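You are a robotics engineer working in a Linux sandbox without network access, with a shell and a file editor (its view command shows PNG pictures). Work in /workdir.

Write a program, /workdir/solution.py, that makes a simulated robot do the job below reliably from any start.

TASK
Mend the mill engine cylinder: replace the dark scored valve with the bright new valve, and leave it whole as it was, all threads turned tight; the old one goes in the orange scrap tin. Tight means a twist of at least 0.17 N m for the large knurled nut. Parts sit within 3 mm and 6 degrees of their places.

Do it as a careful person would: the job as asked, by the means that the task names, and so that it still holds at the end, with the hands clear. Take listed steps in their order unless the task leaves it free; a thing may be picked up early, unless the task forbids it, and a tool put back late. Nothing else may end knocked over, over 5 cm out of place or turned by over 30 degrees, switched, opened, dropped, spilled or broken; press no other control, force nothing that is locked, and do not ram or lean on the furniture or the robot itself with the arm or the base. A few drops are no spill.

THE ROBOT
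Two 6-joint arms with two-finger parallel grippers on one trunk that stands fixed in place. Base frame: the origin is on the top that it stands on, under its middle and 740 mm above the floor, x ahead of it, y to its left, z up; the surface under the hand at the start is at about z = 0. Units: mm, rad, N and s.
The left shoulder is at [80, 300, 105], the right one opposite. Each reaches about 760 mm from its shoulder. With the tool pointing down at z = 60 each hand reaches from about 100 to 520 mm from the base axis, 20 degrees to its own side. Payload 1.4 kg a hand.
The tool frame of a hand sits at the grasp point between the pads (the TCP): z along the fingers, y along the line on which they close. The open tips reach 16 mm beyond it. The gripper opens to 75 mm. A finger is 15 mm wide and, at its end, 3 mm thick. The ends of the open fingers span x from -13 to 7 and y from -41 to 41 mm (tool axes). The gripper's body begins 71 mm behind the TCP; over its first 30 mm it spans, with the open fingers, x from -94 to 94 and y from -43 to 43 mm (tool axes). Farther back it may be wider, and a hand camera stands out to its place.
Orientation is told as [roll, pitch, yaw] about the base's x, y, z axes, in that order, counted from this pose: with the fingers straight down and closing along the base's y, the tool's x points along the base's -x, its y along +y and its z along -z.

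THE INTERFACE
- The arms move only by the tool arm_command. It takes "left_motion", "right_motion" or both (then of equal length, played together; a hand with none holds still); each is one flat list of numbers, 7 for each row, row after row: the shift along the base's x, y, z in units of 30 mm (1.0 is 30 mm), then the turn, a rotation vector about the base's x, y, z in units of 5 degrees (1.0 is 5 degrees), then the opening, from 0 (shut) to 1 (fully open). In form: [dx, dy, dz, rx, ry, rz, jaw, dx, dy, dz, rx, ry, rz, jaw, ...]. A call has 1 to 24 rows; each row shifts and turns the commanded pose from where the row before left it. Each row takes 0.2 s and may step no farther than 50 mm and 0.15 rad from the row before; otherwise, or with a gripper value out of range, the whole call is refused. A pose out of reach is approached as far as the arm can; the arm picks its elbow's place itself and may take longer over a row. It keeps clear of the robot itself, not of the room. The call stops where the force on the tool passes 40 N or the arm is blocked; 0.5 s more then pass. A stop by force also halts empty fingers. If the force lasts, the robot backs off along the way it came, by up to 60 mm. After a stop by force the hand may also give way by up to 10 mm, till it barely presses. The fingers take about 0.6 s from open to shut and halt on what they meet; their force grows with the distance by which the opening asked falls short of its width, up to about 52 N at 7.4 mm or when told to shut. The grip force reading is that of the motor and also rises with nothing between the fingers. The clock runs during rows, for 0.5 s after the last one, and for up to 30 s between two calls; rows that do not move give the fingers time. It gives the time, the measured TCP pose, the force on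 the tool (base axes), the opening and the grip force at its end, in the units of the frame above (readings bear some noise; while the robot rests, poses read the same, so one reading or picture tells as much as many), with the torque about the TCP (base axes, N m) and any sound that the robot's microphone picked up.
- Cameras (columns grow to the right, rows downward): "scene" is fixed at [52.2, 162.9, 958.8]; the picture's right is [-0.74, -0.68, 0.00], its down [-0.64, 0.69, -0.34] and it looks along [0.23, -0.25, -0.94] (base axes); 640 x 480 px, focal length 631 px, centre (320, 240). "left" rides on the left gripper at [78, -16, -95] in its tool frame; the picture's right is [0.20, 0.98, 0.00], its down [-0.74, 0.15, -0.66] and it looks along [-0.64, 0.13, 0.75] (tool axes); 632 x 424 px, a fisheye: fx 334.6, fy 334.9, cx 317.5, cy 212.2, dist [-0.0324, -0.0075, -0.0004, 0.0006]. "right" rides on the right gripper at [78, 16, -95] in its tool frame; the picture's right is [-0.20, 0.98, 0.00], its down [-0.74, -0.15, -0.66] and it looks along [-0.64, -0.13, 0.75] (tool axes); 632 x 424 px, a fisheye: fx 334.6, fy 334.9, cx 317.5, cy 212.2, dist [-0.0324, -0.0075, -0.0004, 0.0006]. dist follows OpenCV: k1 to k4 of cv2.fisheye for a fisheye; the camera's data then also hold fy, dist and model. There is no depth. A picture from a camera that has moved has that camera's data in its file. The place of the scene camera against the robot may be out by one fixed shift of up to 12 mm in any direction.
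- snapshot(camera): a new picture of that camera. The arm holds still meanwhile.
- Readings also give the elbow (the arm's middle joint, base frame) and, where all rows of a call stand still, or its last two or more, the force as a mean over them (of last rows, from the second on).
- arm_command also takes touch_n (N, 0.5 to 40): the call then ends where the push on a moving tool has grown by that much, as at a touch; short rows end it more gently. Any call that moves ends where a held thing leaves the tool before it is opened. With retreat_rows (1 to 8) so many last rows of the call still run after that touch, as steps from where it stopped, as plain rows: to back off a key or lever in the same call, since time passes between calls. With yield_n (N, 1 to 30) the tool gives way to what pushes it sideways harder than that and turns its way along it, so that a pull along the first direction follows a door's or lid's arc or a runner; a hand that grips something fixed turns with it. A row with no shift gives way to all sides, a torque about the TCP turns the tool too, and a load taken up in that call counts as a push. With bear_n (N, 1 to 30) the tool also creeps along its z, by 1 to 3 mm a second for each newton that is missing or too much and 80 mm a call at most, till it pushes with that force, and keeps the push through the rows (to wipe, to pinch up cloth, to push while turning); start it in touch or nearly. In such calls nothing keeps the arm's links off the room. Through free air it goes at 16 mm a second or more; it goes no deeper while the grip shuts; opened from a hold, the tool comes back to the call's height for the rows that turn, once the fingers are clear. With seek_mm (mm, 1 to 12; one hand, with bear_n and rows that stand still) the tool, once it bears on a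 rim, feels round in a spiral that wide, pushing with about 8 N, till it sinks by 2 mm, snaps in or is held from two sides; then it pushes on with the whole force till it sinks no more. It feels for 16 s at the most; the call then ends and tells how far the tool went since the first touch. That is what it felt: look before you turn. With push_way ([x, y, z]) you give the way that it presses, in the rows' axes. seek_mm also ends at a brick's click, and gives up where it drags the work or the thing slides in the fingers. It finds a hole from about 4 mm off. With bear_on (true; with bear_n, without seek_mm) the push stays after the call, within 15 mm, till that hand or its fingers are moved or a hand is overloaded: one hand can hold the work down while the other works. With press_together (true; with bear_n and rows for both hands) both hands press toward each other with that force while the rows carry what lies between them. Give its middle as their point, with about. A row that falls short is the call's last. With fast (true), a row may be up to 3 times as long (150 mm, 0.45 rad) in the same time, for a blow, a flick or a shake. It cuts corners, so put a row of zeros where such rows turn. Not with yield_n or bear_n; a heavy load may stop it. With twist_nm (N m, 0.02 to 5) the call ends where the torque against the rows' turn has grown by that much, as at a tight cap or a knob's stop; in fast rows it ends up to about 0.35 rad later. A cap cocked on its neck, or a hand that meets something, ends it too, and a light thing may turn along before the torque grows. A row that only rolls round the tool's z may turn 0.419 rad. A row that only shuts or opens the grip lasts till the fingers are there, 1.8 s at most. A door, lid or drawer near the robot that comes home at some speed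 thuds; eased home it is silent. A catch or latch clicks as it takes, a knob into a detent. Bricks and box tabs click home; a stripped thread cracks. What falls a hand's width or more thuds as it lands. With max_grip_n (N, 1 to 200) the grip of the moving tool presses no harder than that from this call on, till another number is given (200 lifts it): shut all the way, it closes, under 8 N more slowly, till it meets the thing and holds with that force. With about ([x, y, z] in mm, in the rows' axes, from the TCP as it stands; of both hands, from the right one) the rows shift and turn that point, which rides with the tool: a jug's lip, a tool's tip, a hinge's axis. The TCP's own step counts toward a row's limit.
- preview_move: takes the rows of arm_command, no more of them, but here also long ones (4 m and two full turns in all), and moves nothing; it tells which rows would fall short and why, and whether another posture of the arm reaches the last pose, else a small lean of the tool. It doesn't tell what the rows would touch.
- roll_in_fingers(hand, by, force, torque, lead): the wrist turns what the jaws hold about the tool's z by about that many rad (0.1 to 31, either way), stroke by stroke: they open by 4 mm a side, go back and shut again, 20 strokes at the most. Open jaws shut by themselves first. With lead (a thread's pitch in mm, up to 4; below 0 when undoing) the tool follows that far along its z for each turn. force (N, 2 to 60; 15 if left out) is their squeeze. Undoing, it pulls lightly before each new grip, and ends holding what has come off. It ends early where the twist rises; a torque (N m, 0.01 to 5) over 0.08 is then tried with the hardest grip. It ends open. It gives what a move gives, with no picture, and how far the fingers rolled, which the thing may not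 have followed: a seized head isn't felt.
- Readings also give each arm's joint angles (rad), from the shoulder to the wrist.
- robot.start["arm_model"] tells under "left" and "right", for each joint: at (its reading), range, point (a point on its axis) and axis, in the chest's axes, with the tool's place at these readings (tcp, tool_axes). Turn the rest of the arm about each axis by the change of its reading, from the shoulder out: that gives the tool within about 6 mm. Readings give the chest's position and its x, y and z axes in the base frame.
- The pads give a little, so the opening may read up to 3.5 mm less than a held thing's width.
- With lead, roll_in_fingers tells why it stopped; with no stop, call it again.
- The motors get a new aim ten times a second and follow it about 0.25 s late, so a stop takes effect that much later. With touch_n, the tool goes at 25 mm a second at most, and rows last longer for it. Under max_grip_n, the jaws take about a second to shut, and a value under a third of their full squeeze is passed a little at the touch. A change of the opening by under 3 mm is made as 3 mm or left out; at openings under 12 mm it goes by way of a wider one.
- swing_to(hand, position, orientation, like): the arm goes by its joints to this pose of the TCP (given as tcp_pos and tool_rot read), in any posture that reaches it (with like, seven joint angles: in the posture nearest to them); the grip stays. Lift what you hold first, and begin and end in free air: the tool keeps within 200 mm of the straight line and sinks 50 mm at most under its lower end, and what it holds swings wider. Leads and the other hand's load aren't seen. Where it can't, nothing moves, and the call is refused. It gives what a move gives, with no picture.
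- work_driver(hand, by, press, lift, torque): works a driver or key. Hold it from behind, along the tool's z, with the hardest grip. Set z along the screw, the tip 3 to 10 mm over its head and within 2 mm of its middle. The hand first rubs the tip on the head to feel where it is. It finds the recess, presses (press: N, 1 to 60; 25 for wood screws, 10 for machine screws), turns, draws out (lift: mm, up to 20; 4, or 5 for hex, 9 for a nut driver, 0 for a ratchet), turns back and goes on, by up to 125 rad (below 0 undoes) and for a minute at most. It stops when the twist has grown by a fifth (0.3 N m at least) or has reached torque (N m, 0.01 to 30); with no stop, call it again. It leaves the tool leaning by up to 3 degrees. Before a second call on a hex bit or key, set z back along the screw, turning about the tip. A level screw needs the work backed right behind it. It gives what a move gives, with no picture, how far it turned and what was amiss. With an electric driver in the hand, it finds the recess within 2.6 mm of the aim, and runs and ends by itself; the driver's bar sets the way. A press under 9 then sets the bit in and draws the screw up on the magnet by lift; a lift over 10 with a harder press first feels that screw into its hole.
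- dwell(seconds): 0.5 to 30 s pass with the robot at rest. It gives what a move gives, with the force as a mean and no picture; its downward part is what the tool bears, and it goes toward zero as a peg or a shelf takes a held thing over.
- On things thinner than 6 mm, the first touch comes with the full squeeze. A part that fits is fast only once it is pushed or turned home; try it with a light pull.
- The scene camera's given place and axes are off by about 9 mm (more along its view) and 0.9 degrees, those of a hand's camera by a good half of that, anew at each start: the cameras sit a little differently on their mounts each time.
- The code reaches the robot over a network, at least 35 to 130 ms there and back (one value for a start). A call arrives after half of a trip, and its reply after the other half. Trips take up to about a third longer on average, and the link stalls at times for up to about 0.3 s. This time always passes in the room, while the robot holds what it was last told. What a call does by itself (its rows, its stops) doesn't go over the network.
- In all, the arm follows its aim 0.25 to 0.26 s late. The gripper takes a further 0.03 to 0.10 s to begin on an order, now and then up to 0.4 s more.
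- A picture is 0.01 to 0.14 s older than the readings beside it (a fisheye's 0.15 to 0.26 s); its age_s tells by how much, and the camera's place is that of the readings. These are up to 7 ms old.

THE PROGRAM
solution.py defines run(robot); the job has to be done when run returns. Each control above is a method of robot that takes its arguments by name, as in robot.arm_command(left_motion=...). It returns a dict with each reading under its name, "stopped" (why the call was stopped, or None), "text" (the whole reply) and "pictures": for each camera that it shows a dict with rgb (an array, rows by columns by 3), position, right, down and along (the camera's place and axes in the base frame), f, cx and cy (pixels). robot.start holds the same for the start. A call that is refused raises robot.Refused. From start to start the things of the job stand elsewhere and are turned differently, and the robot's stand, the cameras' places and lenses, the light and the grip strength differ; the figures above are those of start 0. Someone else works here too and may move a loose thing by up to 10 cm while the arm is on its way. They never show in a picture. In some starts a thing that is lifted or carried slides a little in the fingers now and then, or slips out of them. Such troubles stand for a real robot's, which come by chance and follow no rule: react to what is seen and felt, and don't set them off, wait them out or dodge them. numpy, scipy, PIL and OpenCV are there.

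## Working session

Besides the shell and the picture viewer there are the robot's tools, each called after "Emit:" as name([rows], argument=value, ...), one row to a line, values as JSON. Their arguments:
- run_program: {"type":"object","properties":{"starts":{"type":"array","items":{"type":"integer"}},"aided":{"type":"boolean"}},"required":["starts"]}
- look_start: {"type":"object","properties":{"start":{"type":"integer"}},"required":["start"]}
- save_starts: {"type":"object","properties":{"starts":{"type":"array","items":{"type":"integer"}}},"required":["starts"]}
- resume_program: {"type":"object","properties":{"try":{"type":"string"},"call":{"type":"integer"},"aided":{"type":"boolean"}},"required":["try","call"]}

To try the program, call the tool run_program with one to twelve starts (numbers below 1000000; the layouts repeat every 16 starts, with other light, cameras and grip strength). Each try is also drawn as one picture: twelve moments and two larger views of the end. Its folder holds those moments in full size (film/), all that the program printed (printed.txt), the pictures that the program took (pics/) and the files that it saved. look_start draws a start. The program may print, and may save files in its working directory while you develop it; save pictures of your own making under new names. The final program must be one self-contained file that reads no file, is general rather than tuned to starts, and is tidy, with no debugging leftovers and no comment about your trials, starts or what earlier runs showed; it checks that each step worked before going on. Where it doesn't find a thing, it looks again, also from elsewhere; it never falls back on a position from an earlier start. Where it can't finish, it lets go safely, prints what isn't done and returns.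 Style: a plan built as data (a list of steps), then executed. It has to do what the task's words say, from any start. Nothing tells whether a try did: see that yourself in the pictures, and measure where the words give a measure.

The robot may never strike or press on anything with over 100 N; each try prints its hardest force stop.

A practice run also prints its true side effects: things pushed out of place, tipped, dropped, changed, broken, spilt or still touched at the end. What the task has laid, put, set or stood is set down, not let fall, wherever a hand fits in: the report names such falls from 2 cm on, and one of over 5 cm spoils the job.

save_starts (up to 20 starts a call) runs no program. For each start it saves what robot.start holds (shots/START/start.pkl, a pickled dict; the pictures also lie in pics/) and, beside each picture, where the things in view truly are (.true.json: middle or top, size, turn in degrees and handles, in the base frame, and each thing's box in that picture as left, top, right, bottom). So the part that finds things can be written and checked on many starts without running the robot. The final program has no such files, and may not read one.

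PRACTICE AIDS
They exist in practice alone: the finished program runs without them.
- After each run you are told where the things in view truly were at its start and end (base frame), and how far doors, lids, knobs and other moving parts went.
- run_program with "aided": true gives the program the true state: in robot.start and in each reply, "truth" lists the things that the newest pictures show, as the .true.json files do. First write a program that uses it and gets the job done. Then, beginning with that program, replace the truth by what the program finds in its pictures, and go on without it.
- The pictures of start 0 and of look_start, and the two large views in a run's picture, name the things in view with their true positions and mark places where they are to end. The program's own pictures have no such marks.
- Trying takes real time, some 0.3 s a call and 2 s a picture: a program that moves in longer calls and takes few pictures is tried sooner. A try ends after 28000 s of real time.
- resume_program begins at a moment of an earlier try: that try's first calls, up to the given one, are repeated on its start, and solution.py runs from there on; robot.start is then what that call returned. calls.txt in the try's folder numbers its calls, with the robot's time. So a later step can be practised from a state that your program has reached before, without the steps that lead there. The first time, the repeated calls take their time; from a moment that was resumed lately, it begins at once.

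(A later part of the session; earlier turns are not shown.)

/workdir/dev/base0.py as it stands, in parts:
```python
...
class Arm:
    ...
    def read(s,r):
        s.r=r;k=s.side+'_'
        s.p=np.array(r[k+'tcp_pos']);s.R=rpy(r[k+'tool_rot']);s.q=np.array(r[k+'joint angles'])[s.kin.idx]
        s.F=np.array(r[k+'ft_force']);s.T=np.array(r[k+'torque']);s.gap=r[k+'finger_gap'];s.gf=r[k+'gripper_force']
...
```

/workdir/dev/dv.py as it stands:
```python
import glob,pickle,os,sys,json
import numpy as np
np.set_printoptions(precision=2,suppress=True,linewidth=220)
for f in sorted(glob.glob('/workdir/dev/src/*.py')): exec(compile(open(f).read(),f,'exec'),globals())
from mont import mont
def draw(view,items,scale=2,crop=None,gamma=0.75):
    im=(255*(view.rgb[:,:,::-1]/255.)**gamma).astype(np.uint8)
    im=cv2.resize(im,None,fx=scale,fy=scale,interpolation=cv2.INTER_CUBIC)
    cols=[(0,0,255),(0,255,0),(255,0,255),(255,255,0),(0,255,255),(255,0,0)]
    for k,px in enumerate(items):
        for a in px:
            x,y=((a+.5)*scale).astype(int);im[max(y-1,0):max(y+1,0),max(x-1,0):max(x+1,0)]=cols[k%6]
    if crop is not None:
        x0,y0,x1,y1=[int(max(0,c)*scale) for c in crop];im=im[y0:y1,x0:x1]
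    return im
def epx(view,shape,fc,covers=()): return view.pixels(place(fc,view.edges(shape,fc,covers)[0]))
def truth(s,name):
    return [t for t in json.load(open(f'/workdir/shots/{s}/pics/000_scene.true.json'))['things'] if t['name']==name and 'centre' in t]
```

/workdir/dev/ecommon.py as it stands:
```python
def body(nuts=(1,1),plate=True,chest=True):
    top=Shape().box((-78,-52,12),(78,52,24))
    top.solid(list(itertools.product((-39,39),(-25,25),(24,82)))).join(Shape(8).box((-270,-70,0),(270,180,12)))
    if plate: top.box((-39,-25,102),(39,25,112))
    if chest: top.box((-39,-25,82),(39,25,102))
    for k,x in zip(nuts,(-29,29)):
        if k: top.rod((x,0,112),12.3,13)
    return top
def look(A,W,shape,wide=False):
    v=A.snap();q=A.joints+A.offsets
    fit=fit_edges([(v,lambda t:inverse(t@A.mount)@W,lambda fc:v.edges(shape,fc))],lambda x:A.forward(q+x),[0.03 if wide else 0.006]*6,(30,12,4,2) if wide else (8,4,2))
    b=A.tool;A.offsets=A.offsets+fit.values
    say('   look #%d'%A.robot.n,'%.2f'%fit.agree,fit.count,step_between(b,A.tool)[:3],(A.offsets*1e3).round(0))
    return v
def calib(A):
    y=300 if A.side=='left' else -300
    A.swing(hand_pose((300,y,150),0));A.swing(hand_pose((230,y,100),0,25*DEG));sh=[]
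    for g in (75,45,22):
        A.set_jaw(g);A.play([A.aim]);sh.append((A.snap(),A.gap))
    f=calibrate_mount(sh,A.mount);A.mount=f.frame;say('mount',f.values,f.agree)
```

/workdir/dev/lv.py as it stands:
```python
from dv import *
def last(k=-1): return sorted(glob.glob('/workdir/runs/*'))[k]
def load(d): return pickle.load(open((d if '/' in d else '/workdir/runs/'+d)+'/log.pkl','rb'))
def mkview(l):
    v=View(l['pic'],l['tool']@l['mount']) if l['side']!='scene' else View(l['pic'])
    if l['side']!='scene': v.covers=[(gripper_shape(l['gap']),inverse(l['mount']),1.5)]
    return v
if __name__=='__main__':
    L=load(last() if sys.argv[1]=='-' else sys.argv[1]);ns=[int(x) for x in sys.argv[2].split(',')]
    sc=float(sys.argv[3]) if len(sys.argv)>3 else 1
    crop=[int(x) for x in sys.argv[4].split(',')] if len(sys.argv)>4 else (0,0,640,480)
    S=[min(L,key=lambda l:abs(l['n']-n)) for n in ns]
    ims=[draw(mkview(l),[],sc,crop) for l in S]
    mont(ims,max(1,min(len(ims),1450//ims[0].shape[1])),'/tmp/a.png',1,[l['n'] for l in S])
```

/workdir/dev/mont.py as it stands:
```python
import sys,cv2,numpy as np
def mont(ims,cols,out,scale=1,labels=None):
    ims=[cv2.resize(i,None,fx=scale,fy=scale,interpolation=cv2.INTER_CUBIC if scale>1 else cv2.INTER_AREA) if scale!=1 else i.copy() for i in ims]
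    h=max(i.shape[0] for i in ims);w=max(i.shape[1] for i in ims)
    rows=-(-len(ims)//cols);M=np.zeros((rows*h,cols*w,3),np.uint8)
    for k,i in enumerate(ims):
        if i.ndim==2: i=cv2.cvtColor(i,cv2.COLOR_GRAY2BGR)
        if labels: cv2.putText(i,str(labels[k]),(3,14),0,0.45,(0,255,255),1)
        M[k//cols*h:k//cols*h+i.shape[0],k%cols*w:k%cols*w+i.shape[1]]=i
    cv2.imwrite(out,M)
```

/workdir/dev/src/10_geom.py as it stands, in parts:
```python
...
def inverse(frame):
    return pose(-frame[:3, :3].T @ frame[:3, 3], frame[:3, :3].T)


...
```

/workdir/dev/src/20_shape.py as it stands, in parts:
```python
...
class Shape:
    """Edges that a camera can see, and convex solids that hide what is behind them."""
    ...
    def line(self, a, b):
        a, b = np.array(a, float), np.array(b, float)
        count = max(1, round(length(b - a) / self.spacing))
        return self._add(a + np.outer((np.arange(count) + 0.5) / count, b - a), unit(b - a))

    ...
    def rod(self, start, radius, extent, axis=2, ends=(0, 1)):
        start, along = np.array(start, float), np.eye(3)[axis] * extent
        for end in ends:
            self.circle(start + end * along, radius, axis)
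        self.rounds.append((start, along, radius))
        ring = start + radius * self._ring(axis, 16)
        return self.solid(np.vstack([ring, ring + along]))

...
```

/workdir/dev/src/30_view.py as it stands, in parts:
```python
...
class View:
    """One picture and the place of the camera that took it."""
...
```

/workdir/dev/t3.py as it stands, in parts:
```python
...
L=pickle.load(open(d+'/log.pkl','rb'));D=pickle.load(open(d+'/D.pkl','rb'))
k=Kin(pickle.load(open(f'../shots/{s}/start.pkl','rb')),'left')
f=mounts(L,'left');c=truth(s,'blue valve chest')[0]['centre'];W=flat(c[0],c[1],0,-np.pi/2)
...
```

View /tmp/a.png

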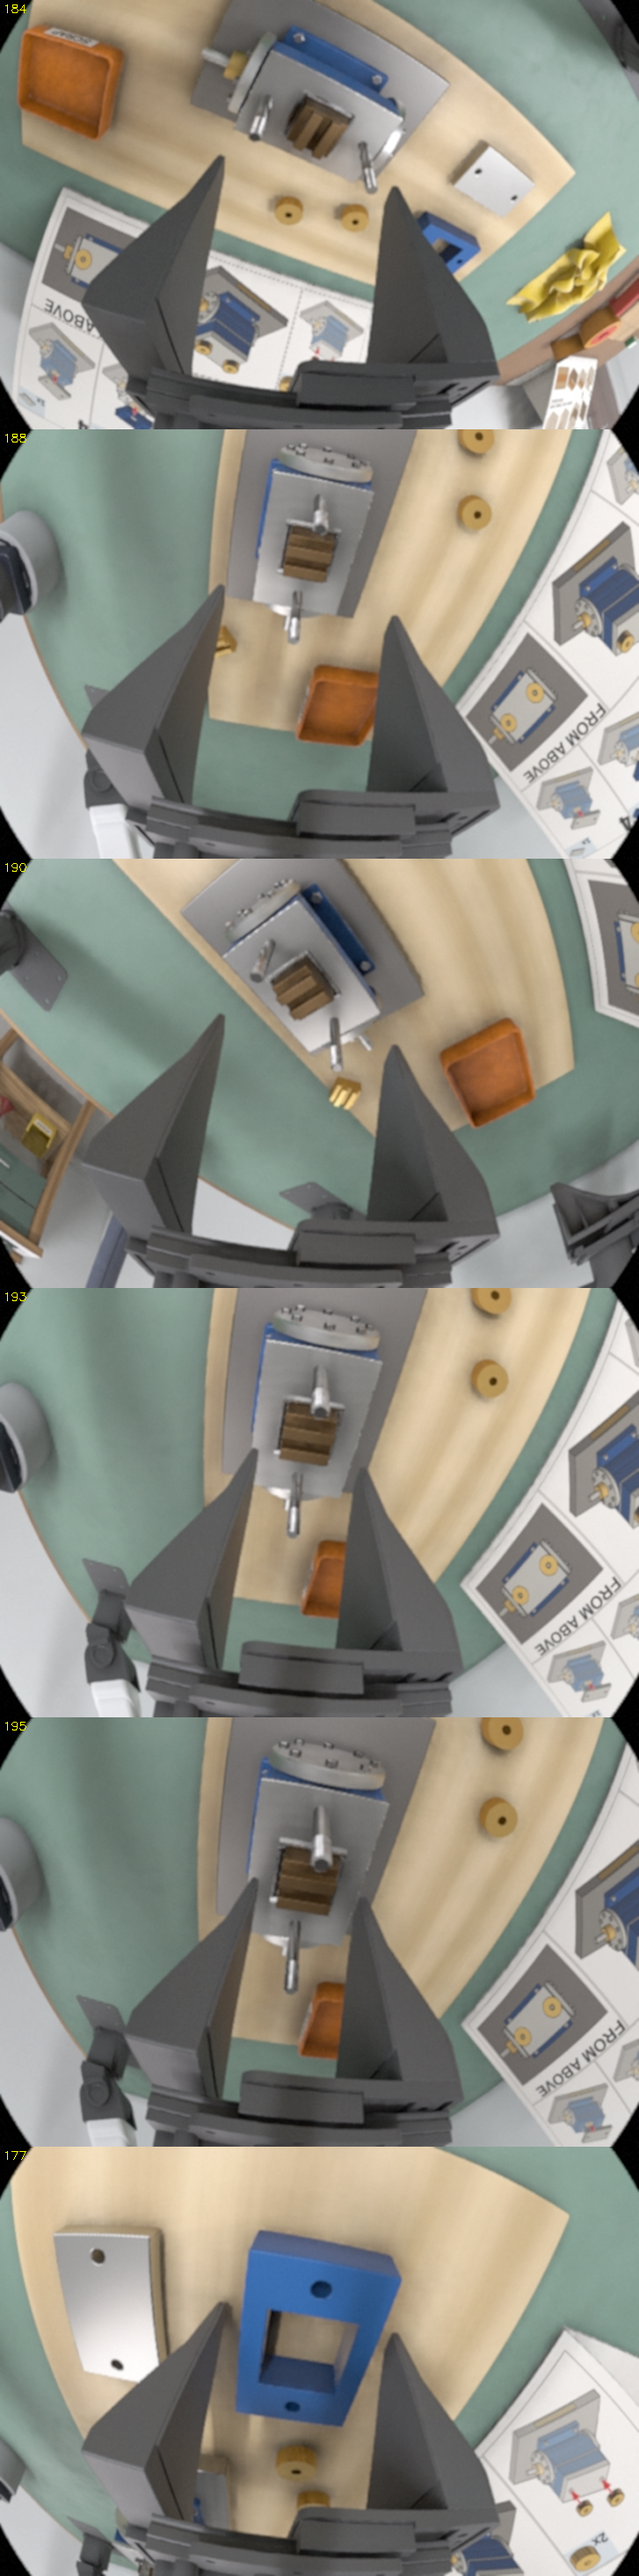

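```bash
cd /workdir/dev; python -c "
from dv import *
S=[0,1,3,4,5,7,8,9,10,11,12,13,14,15,21,39]
mont([cv2.imread(f'../shots/{s}/pics/000_scene.png') for s in S],4,'/tmp/a.png',0.6,S)
for s in range(16):
    c=truth(s,'blue valve chest')[0]['centre'];l=truth(s,'valve leaflet');b=truth(s,'valve repair board')
    print(s,c[:2],[(np.array(t['centre'])-c)[:2].tolist()+[t['yaw']] for t in l+b],[t['name'] for t in json.load(open(f'/workdir/shots/{s}/pics/000_scene.true.json'))['things'] if not any(k in t['name'] for k in ('valve','nut','tin','chest','cylinder'))])
st=pickle.load(open('../shots/0/start.pkl','rb'));print(st['arm_model']['left'])
"
```

```text
0 [240.0, 25.0] [[325.0, 41.0, -85.0], [55.0, 0.0, -90.0]] ['yellow duster']
1 [240.0, 125.0] [[316.0, -7.0, -88.0], [55.0, 0.0, -90.0]] ['yellow duster']
2 [290.0, 75.0] [[319.0, 2.0, -90.0], [55.0, 0.0, -90.0]] ['yellow duster']
3 [290.0, 75.0] [[329.0, 28.0, -89.0], [55.0, 0.0, -90.0]] ['yellow duster']
4 [290.0, 75.0] [[331.0, 74.0, -91.0], [55.0, 0.0, -90.0]] ['yellow duster']
5 [290.0, 75.0] [[323.0, -33.0, -94.0], [55.0, 0.0, -90.0]] ['yellow duster']
6 [290.0, 75.0] [[322.0, -52.0, -88.0], [55.0, 0.0, -90.0]] ['yellow duster']
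7 [290.0, 75.0] [[325.0, -24.0, -86.0], [55.0, 0.0, -90.0]] ['yellow duster']
8 [290.0, 75.0] [[334.0, -8.0, -92.0], [55.0, 0.0, -90.0]] ['yellow duster']
9 [290.0, 75.0] [[327.0, 5.0, -91.0], [55.0, 0.0, -90.0]] ['yellow duster']
10 [290.0, 125.0] [[321.0, 45.0, -95.0], [55.0, 0.0, -90.0]] ['yellow duster']
11 [190.0, 25.0] [[322.0, 39.0, -87.0], [55.0, 0.0, -90.0]] ['yellow duster']
12 [290.0, 75.0] [[328.0, 36.0, -89.0], [55.0, 0.0, -90.0]] ['yellow duster']
13 [290.0, 75.0] [[331.0, 21.0, -91.0], [55.0, 0.0, -90.0]] ['yellow duster']
14 [290.0, 125.0] [[320.0, 14.0, -88.0], [55.0, 0.0, -90.0]] ['yellow duster']
15 [240.0, 175.0] [[314.0, 125.0, -88.0], [55.0, 0.0, -90.0]] ['yellow duster']
{'at': [0.00873, 0.44523, 0.0, 1.28893, 1.42175, 1.56399, 0.011], 'range': [[-2.58309, 3.01942], [-1.53589, 2.05949], [0.0, 0.0], [0.03491, 3.05433], [-1.53589, 1.53589], [0.03491, 3.10669], [-2.05949, 2.05949]], 'point': [[60.0, 300.0, -40.9], [80.0, 299.8, 0.0], [80.0, 299.8, 0.0], [193.7, 298.8, 238.3], [445.2, 296.6, 257.7], [483.6, 296.3, 183.1], [443.6, 296.4, 148.4]], 'axis': [[0.0, 0.0, -1.0], [0.0088, 1.0, 0.0], [0.0, 0.0, 0.0], [0.0088, 1.0, 0.0], [0.0088, 1.0, 0.0], [0.9999, -0.0088, -0.0142], [0.0142, 0.0067, 0.9999]], 'slides': [False, False, False, False, False, False, False], 'tcp': [397.8, 295.4, 18.0], 'tool_axes': [[-0.9999, -0.0022, 0.0143], [-0.0023, 1.0, -0.0066], [-0.0142, -0.0067, -0.9999]]}
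```

View /tmp/a.png

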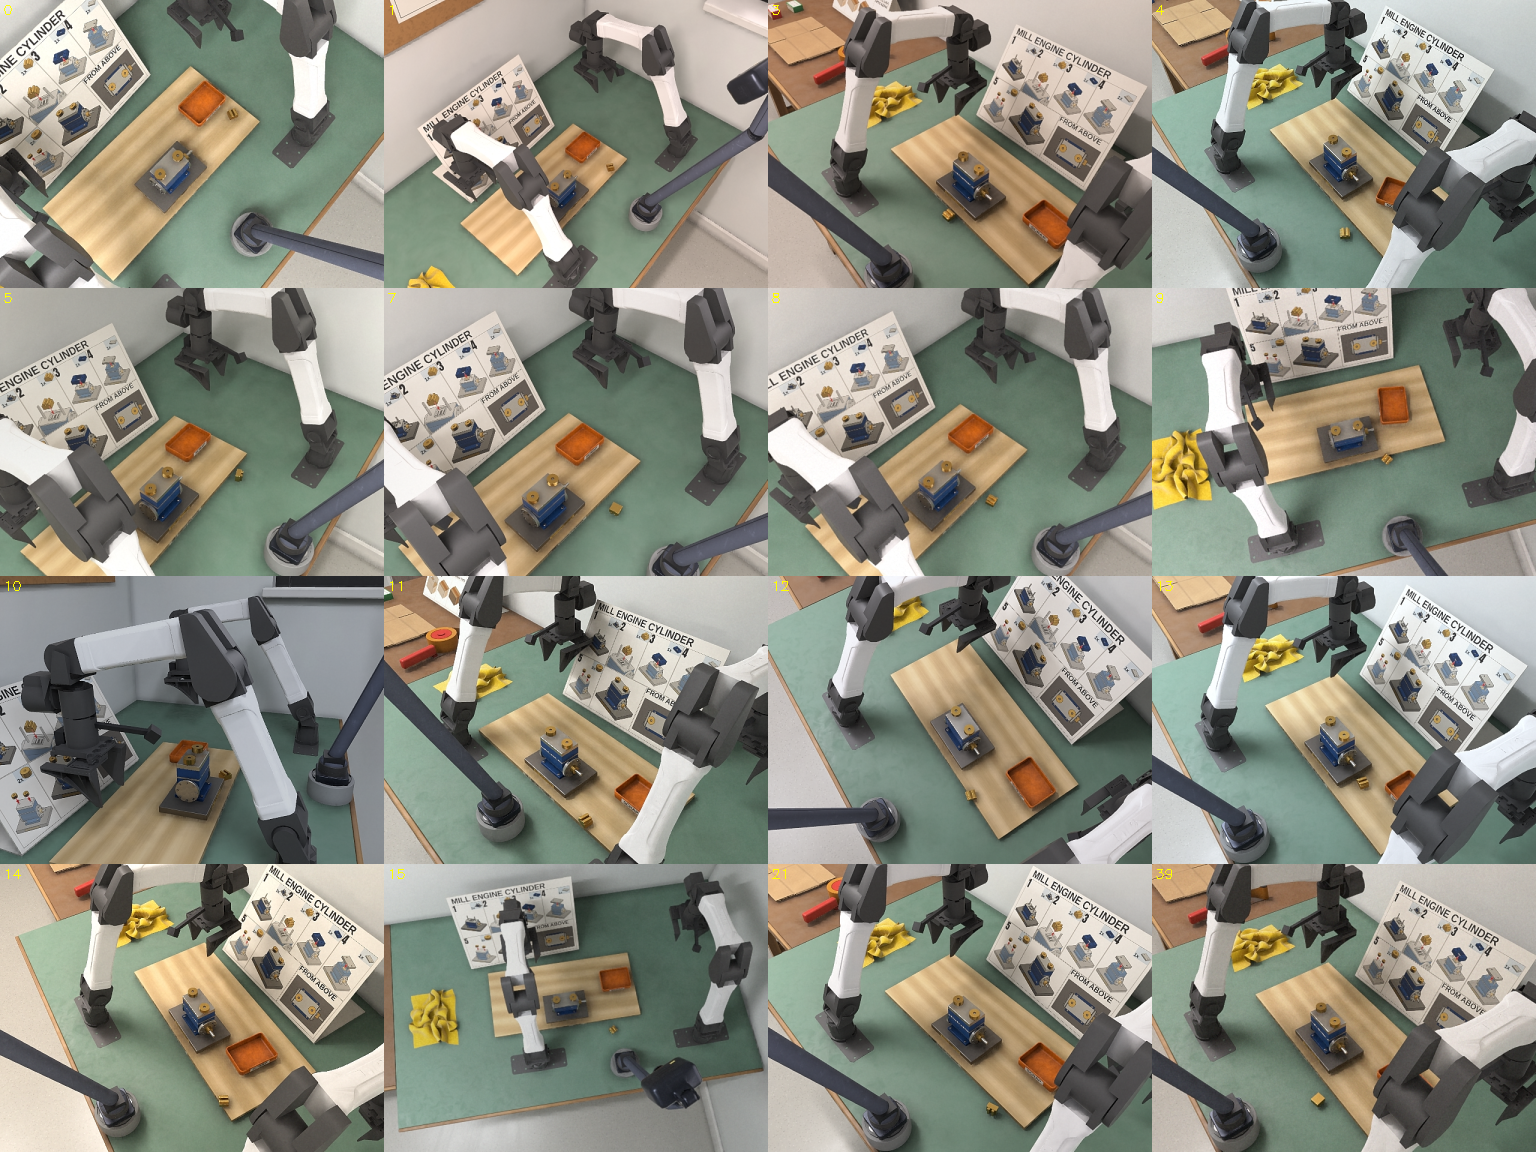

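```bash
cd /workdir/dev; cat > c1.py <<'EOF'
from dv import *
S=[int(d) for d in os.listdir('../shots')];S.sort()
rows=[]
for s in S:
    st=pickle.load(open(f'../shots/{s}/start.pkl','rb'))
    for cam in ('scene','left','right'):
        v=View(st['pictures'][cam]);t=v.tone
        a=t[...,0]-t[...,1];b=t[...,1]-t[...,2];g=t.mean(2)
        H=np.histogram2d(a.ravel(),b.ravel(),bins=[np.arange(-0.8,1.0,.01),np.arange(-0.8,1.2,.01)])[0]
        rows.append((cam,cv2.GaussianBlur(H,(0,0),1)))
ims=[]
for cam in ('scene','left','right'):
    H=sum(h for c,h in rows if c==cam);im=(255*np.clip(np.log1p(H)/np.log1p(H.max()),0,1)).astype(np.uint8)
    im=cv2.applyColorMap(cv2.resize(im,None,fx=2.5,fy=2.5,interpolation=cv2.INTER_NEAREST),cv2.COLORMAP_JET)
    for k in np.arange(-0.8,1.2,.2):
        p=int((k+.8)*250);cv2.line(im,(p,0),(p,449),(90,90,90));cv2.line(im,(0,p),(499,p),(90,90,90));cv2.putText(im,'%.1f'%k,(p,12),0,.35,(255,255,255));cv2.putText(im,'%.1f'%k,(0,p),0,.35,(255,255,255))
    ims.append(im)
mont(ims,3,'/tmp/a.png')
EOF
python c1.py; python lv.py 004_start1 1 2>&1 | tail -1; ls ../runs/004_start1/pics | head -40
```

```text
KeyError: 'n'
000_left.json
000_left.png
000_right.json
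000_right.png
000_scene.json
000_scene.png
001_left.json
001_left.png
004_left.json
004_left.png
007_left.json
007_left.png
009_left.json
009_left.png
013_left.json
013_left.png
015_left.json
015_left.png
017_left.json
017_left.png
020_left.json
020_left.png
022_left.json
022_left.png
046_left.json
046_left.png
048_left.json
048_left.png
052_right.json
052_right.png
054_right.json
054_right.png
056_right.json
056_right.png
059_right.json
059_right.png
061_right.json
061_right.png
064_right.json
064_right.png
```

View /tmp/a.png

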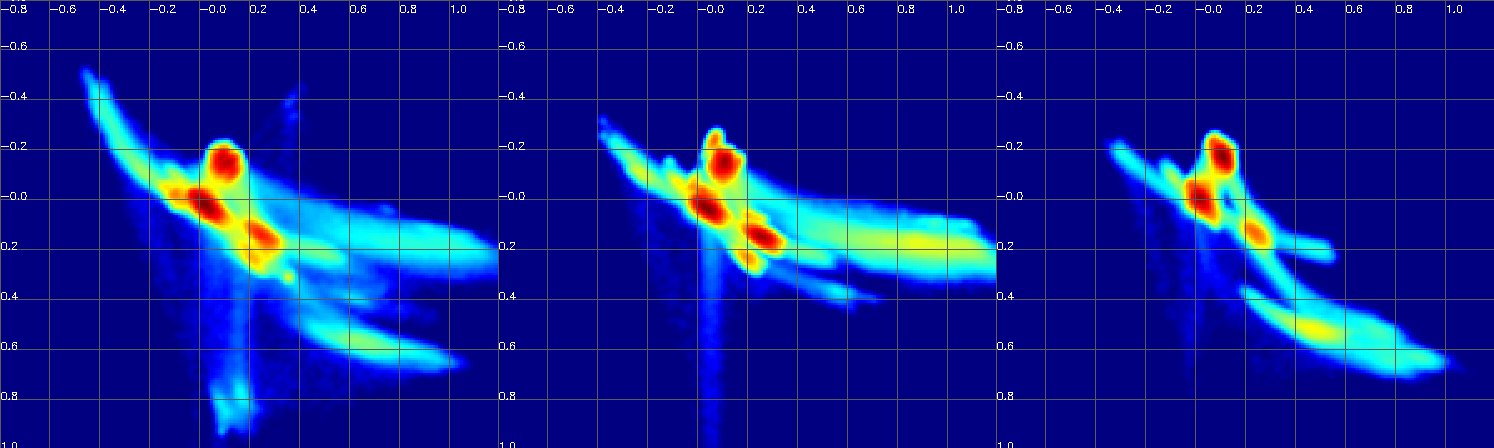

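```bash
cd /workdir/dev; cat > geo2.py <<'EOF'
exec(open('geo1.py').read().split("bare=(")[0])
ims=[]
s=Shape(2).rod((46.8,0,56.3),8,10,0).rod((56.8,0,56.3),3,22,0)
post=Shape(4).rod((0,0,0),45,25).rod((0,0,25),15,300)
for n in (184,96,186,188):
    v=V[n];fc=inverse(v.frame)@W
    ims.append(draw(v,[epx(v,s,fc),epx(v,post,inverse(v.frame))],1.2))
mont(ims,2,'/tmp/a.png')
EOF
python geo2.py; python lv.py 009_start2 2,8,108,125,152,156,161,164,167 1.6 170,20,470,330; cp /tmp/a.png /tmp/b.png; python geo2.py
```

```text
96 [ 1.96 -1.87 -0.2 ] 0.62; 98 [ 0.22 -0.54 -0.06] 0.61; 101 [1.16 0.16 1.2 ] 0.59; 143 [ 1.19 -0.27  0.77] 0.58; 145 [-0.57 -0.34  0.8 ] 0.62; 149 [ 0.12  0.76 -0.07] 0.57; 184 [ 2.05 -1.19 -0.55] 0.65; 186 [ 1.64 -1.39 -1.12] 0.64; 188 [-0.57 -1.61 -1.85] 0.71; 190 [-0.76 -0.87 -1.06] 0.6; 193 [-1.44 -2.72 -1.22] 0.68; 195 [-0.49 -1.93 -0.44] 0.66; 
96 [ 1.96 -1.87 -0.2 ] 0.62; 98 [ 0.22 -0.54 -0.06] 0.61; 101 [1.16 0.16 1.2 ] 0.59; 143 [ 1.19 -0.27  0.77] 0.58; 145 [-0.57 -0.34  0.8 ] 0.62; 149 [ 0.12  0.76 -0.07] 0.57; 184 [ 2.05 -1.19 -0.55] 0.65; 186 [ 1.64 -1.39 -1.12] 0.64; 188 [-0.57 -1.61 -1.85] 0.71; 190 [-0.76 -0.87 -1.06] 0.6; 193 [-1.44 -2.72 -1.22] 0.68; 195 [-0.49 -1.93 -0.44] 0.66; 
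```

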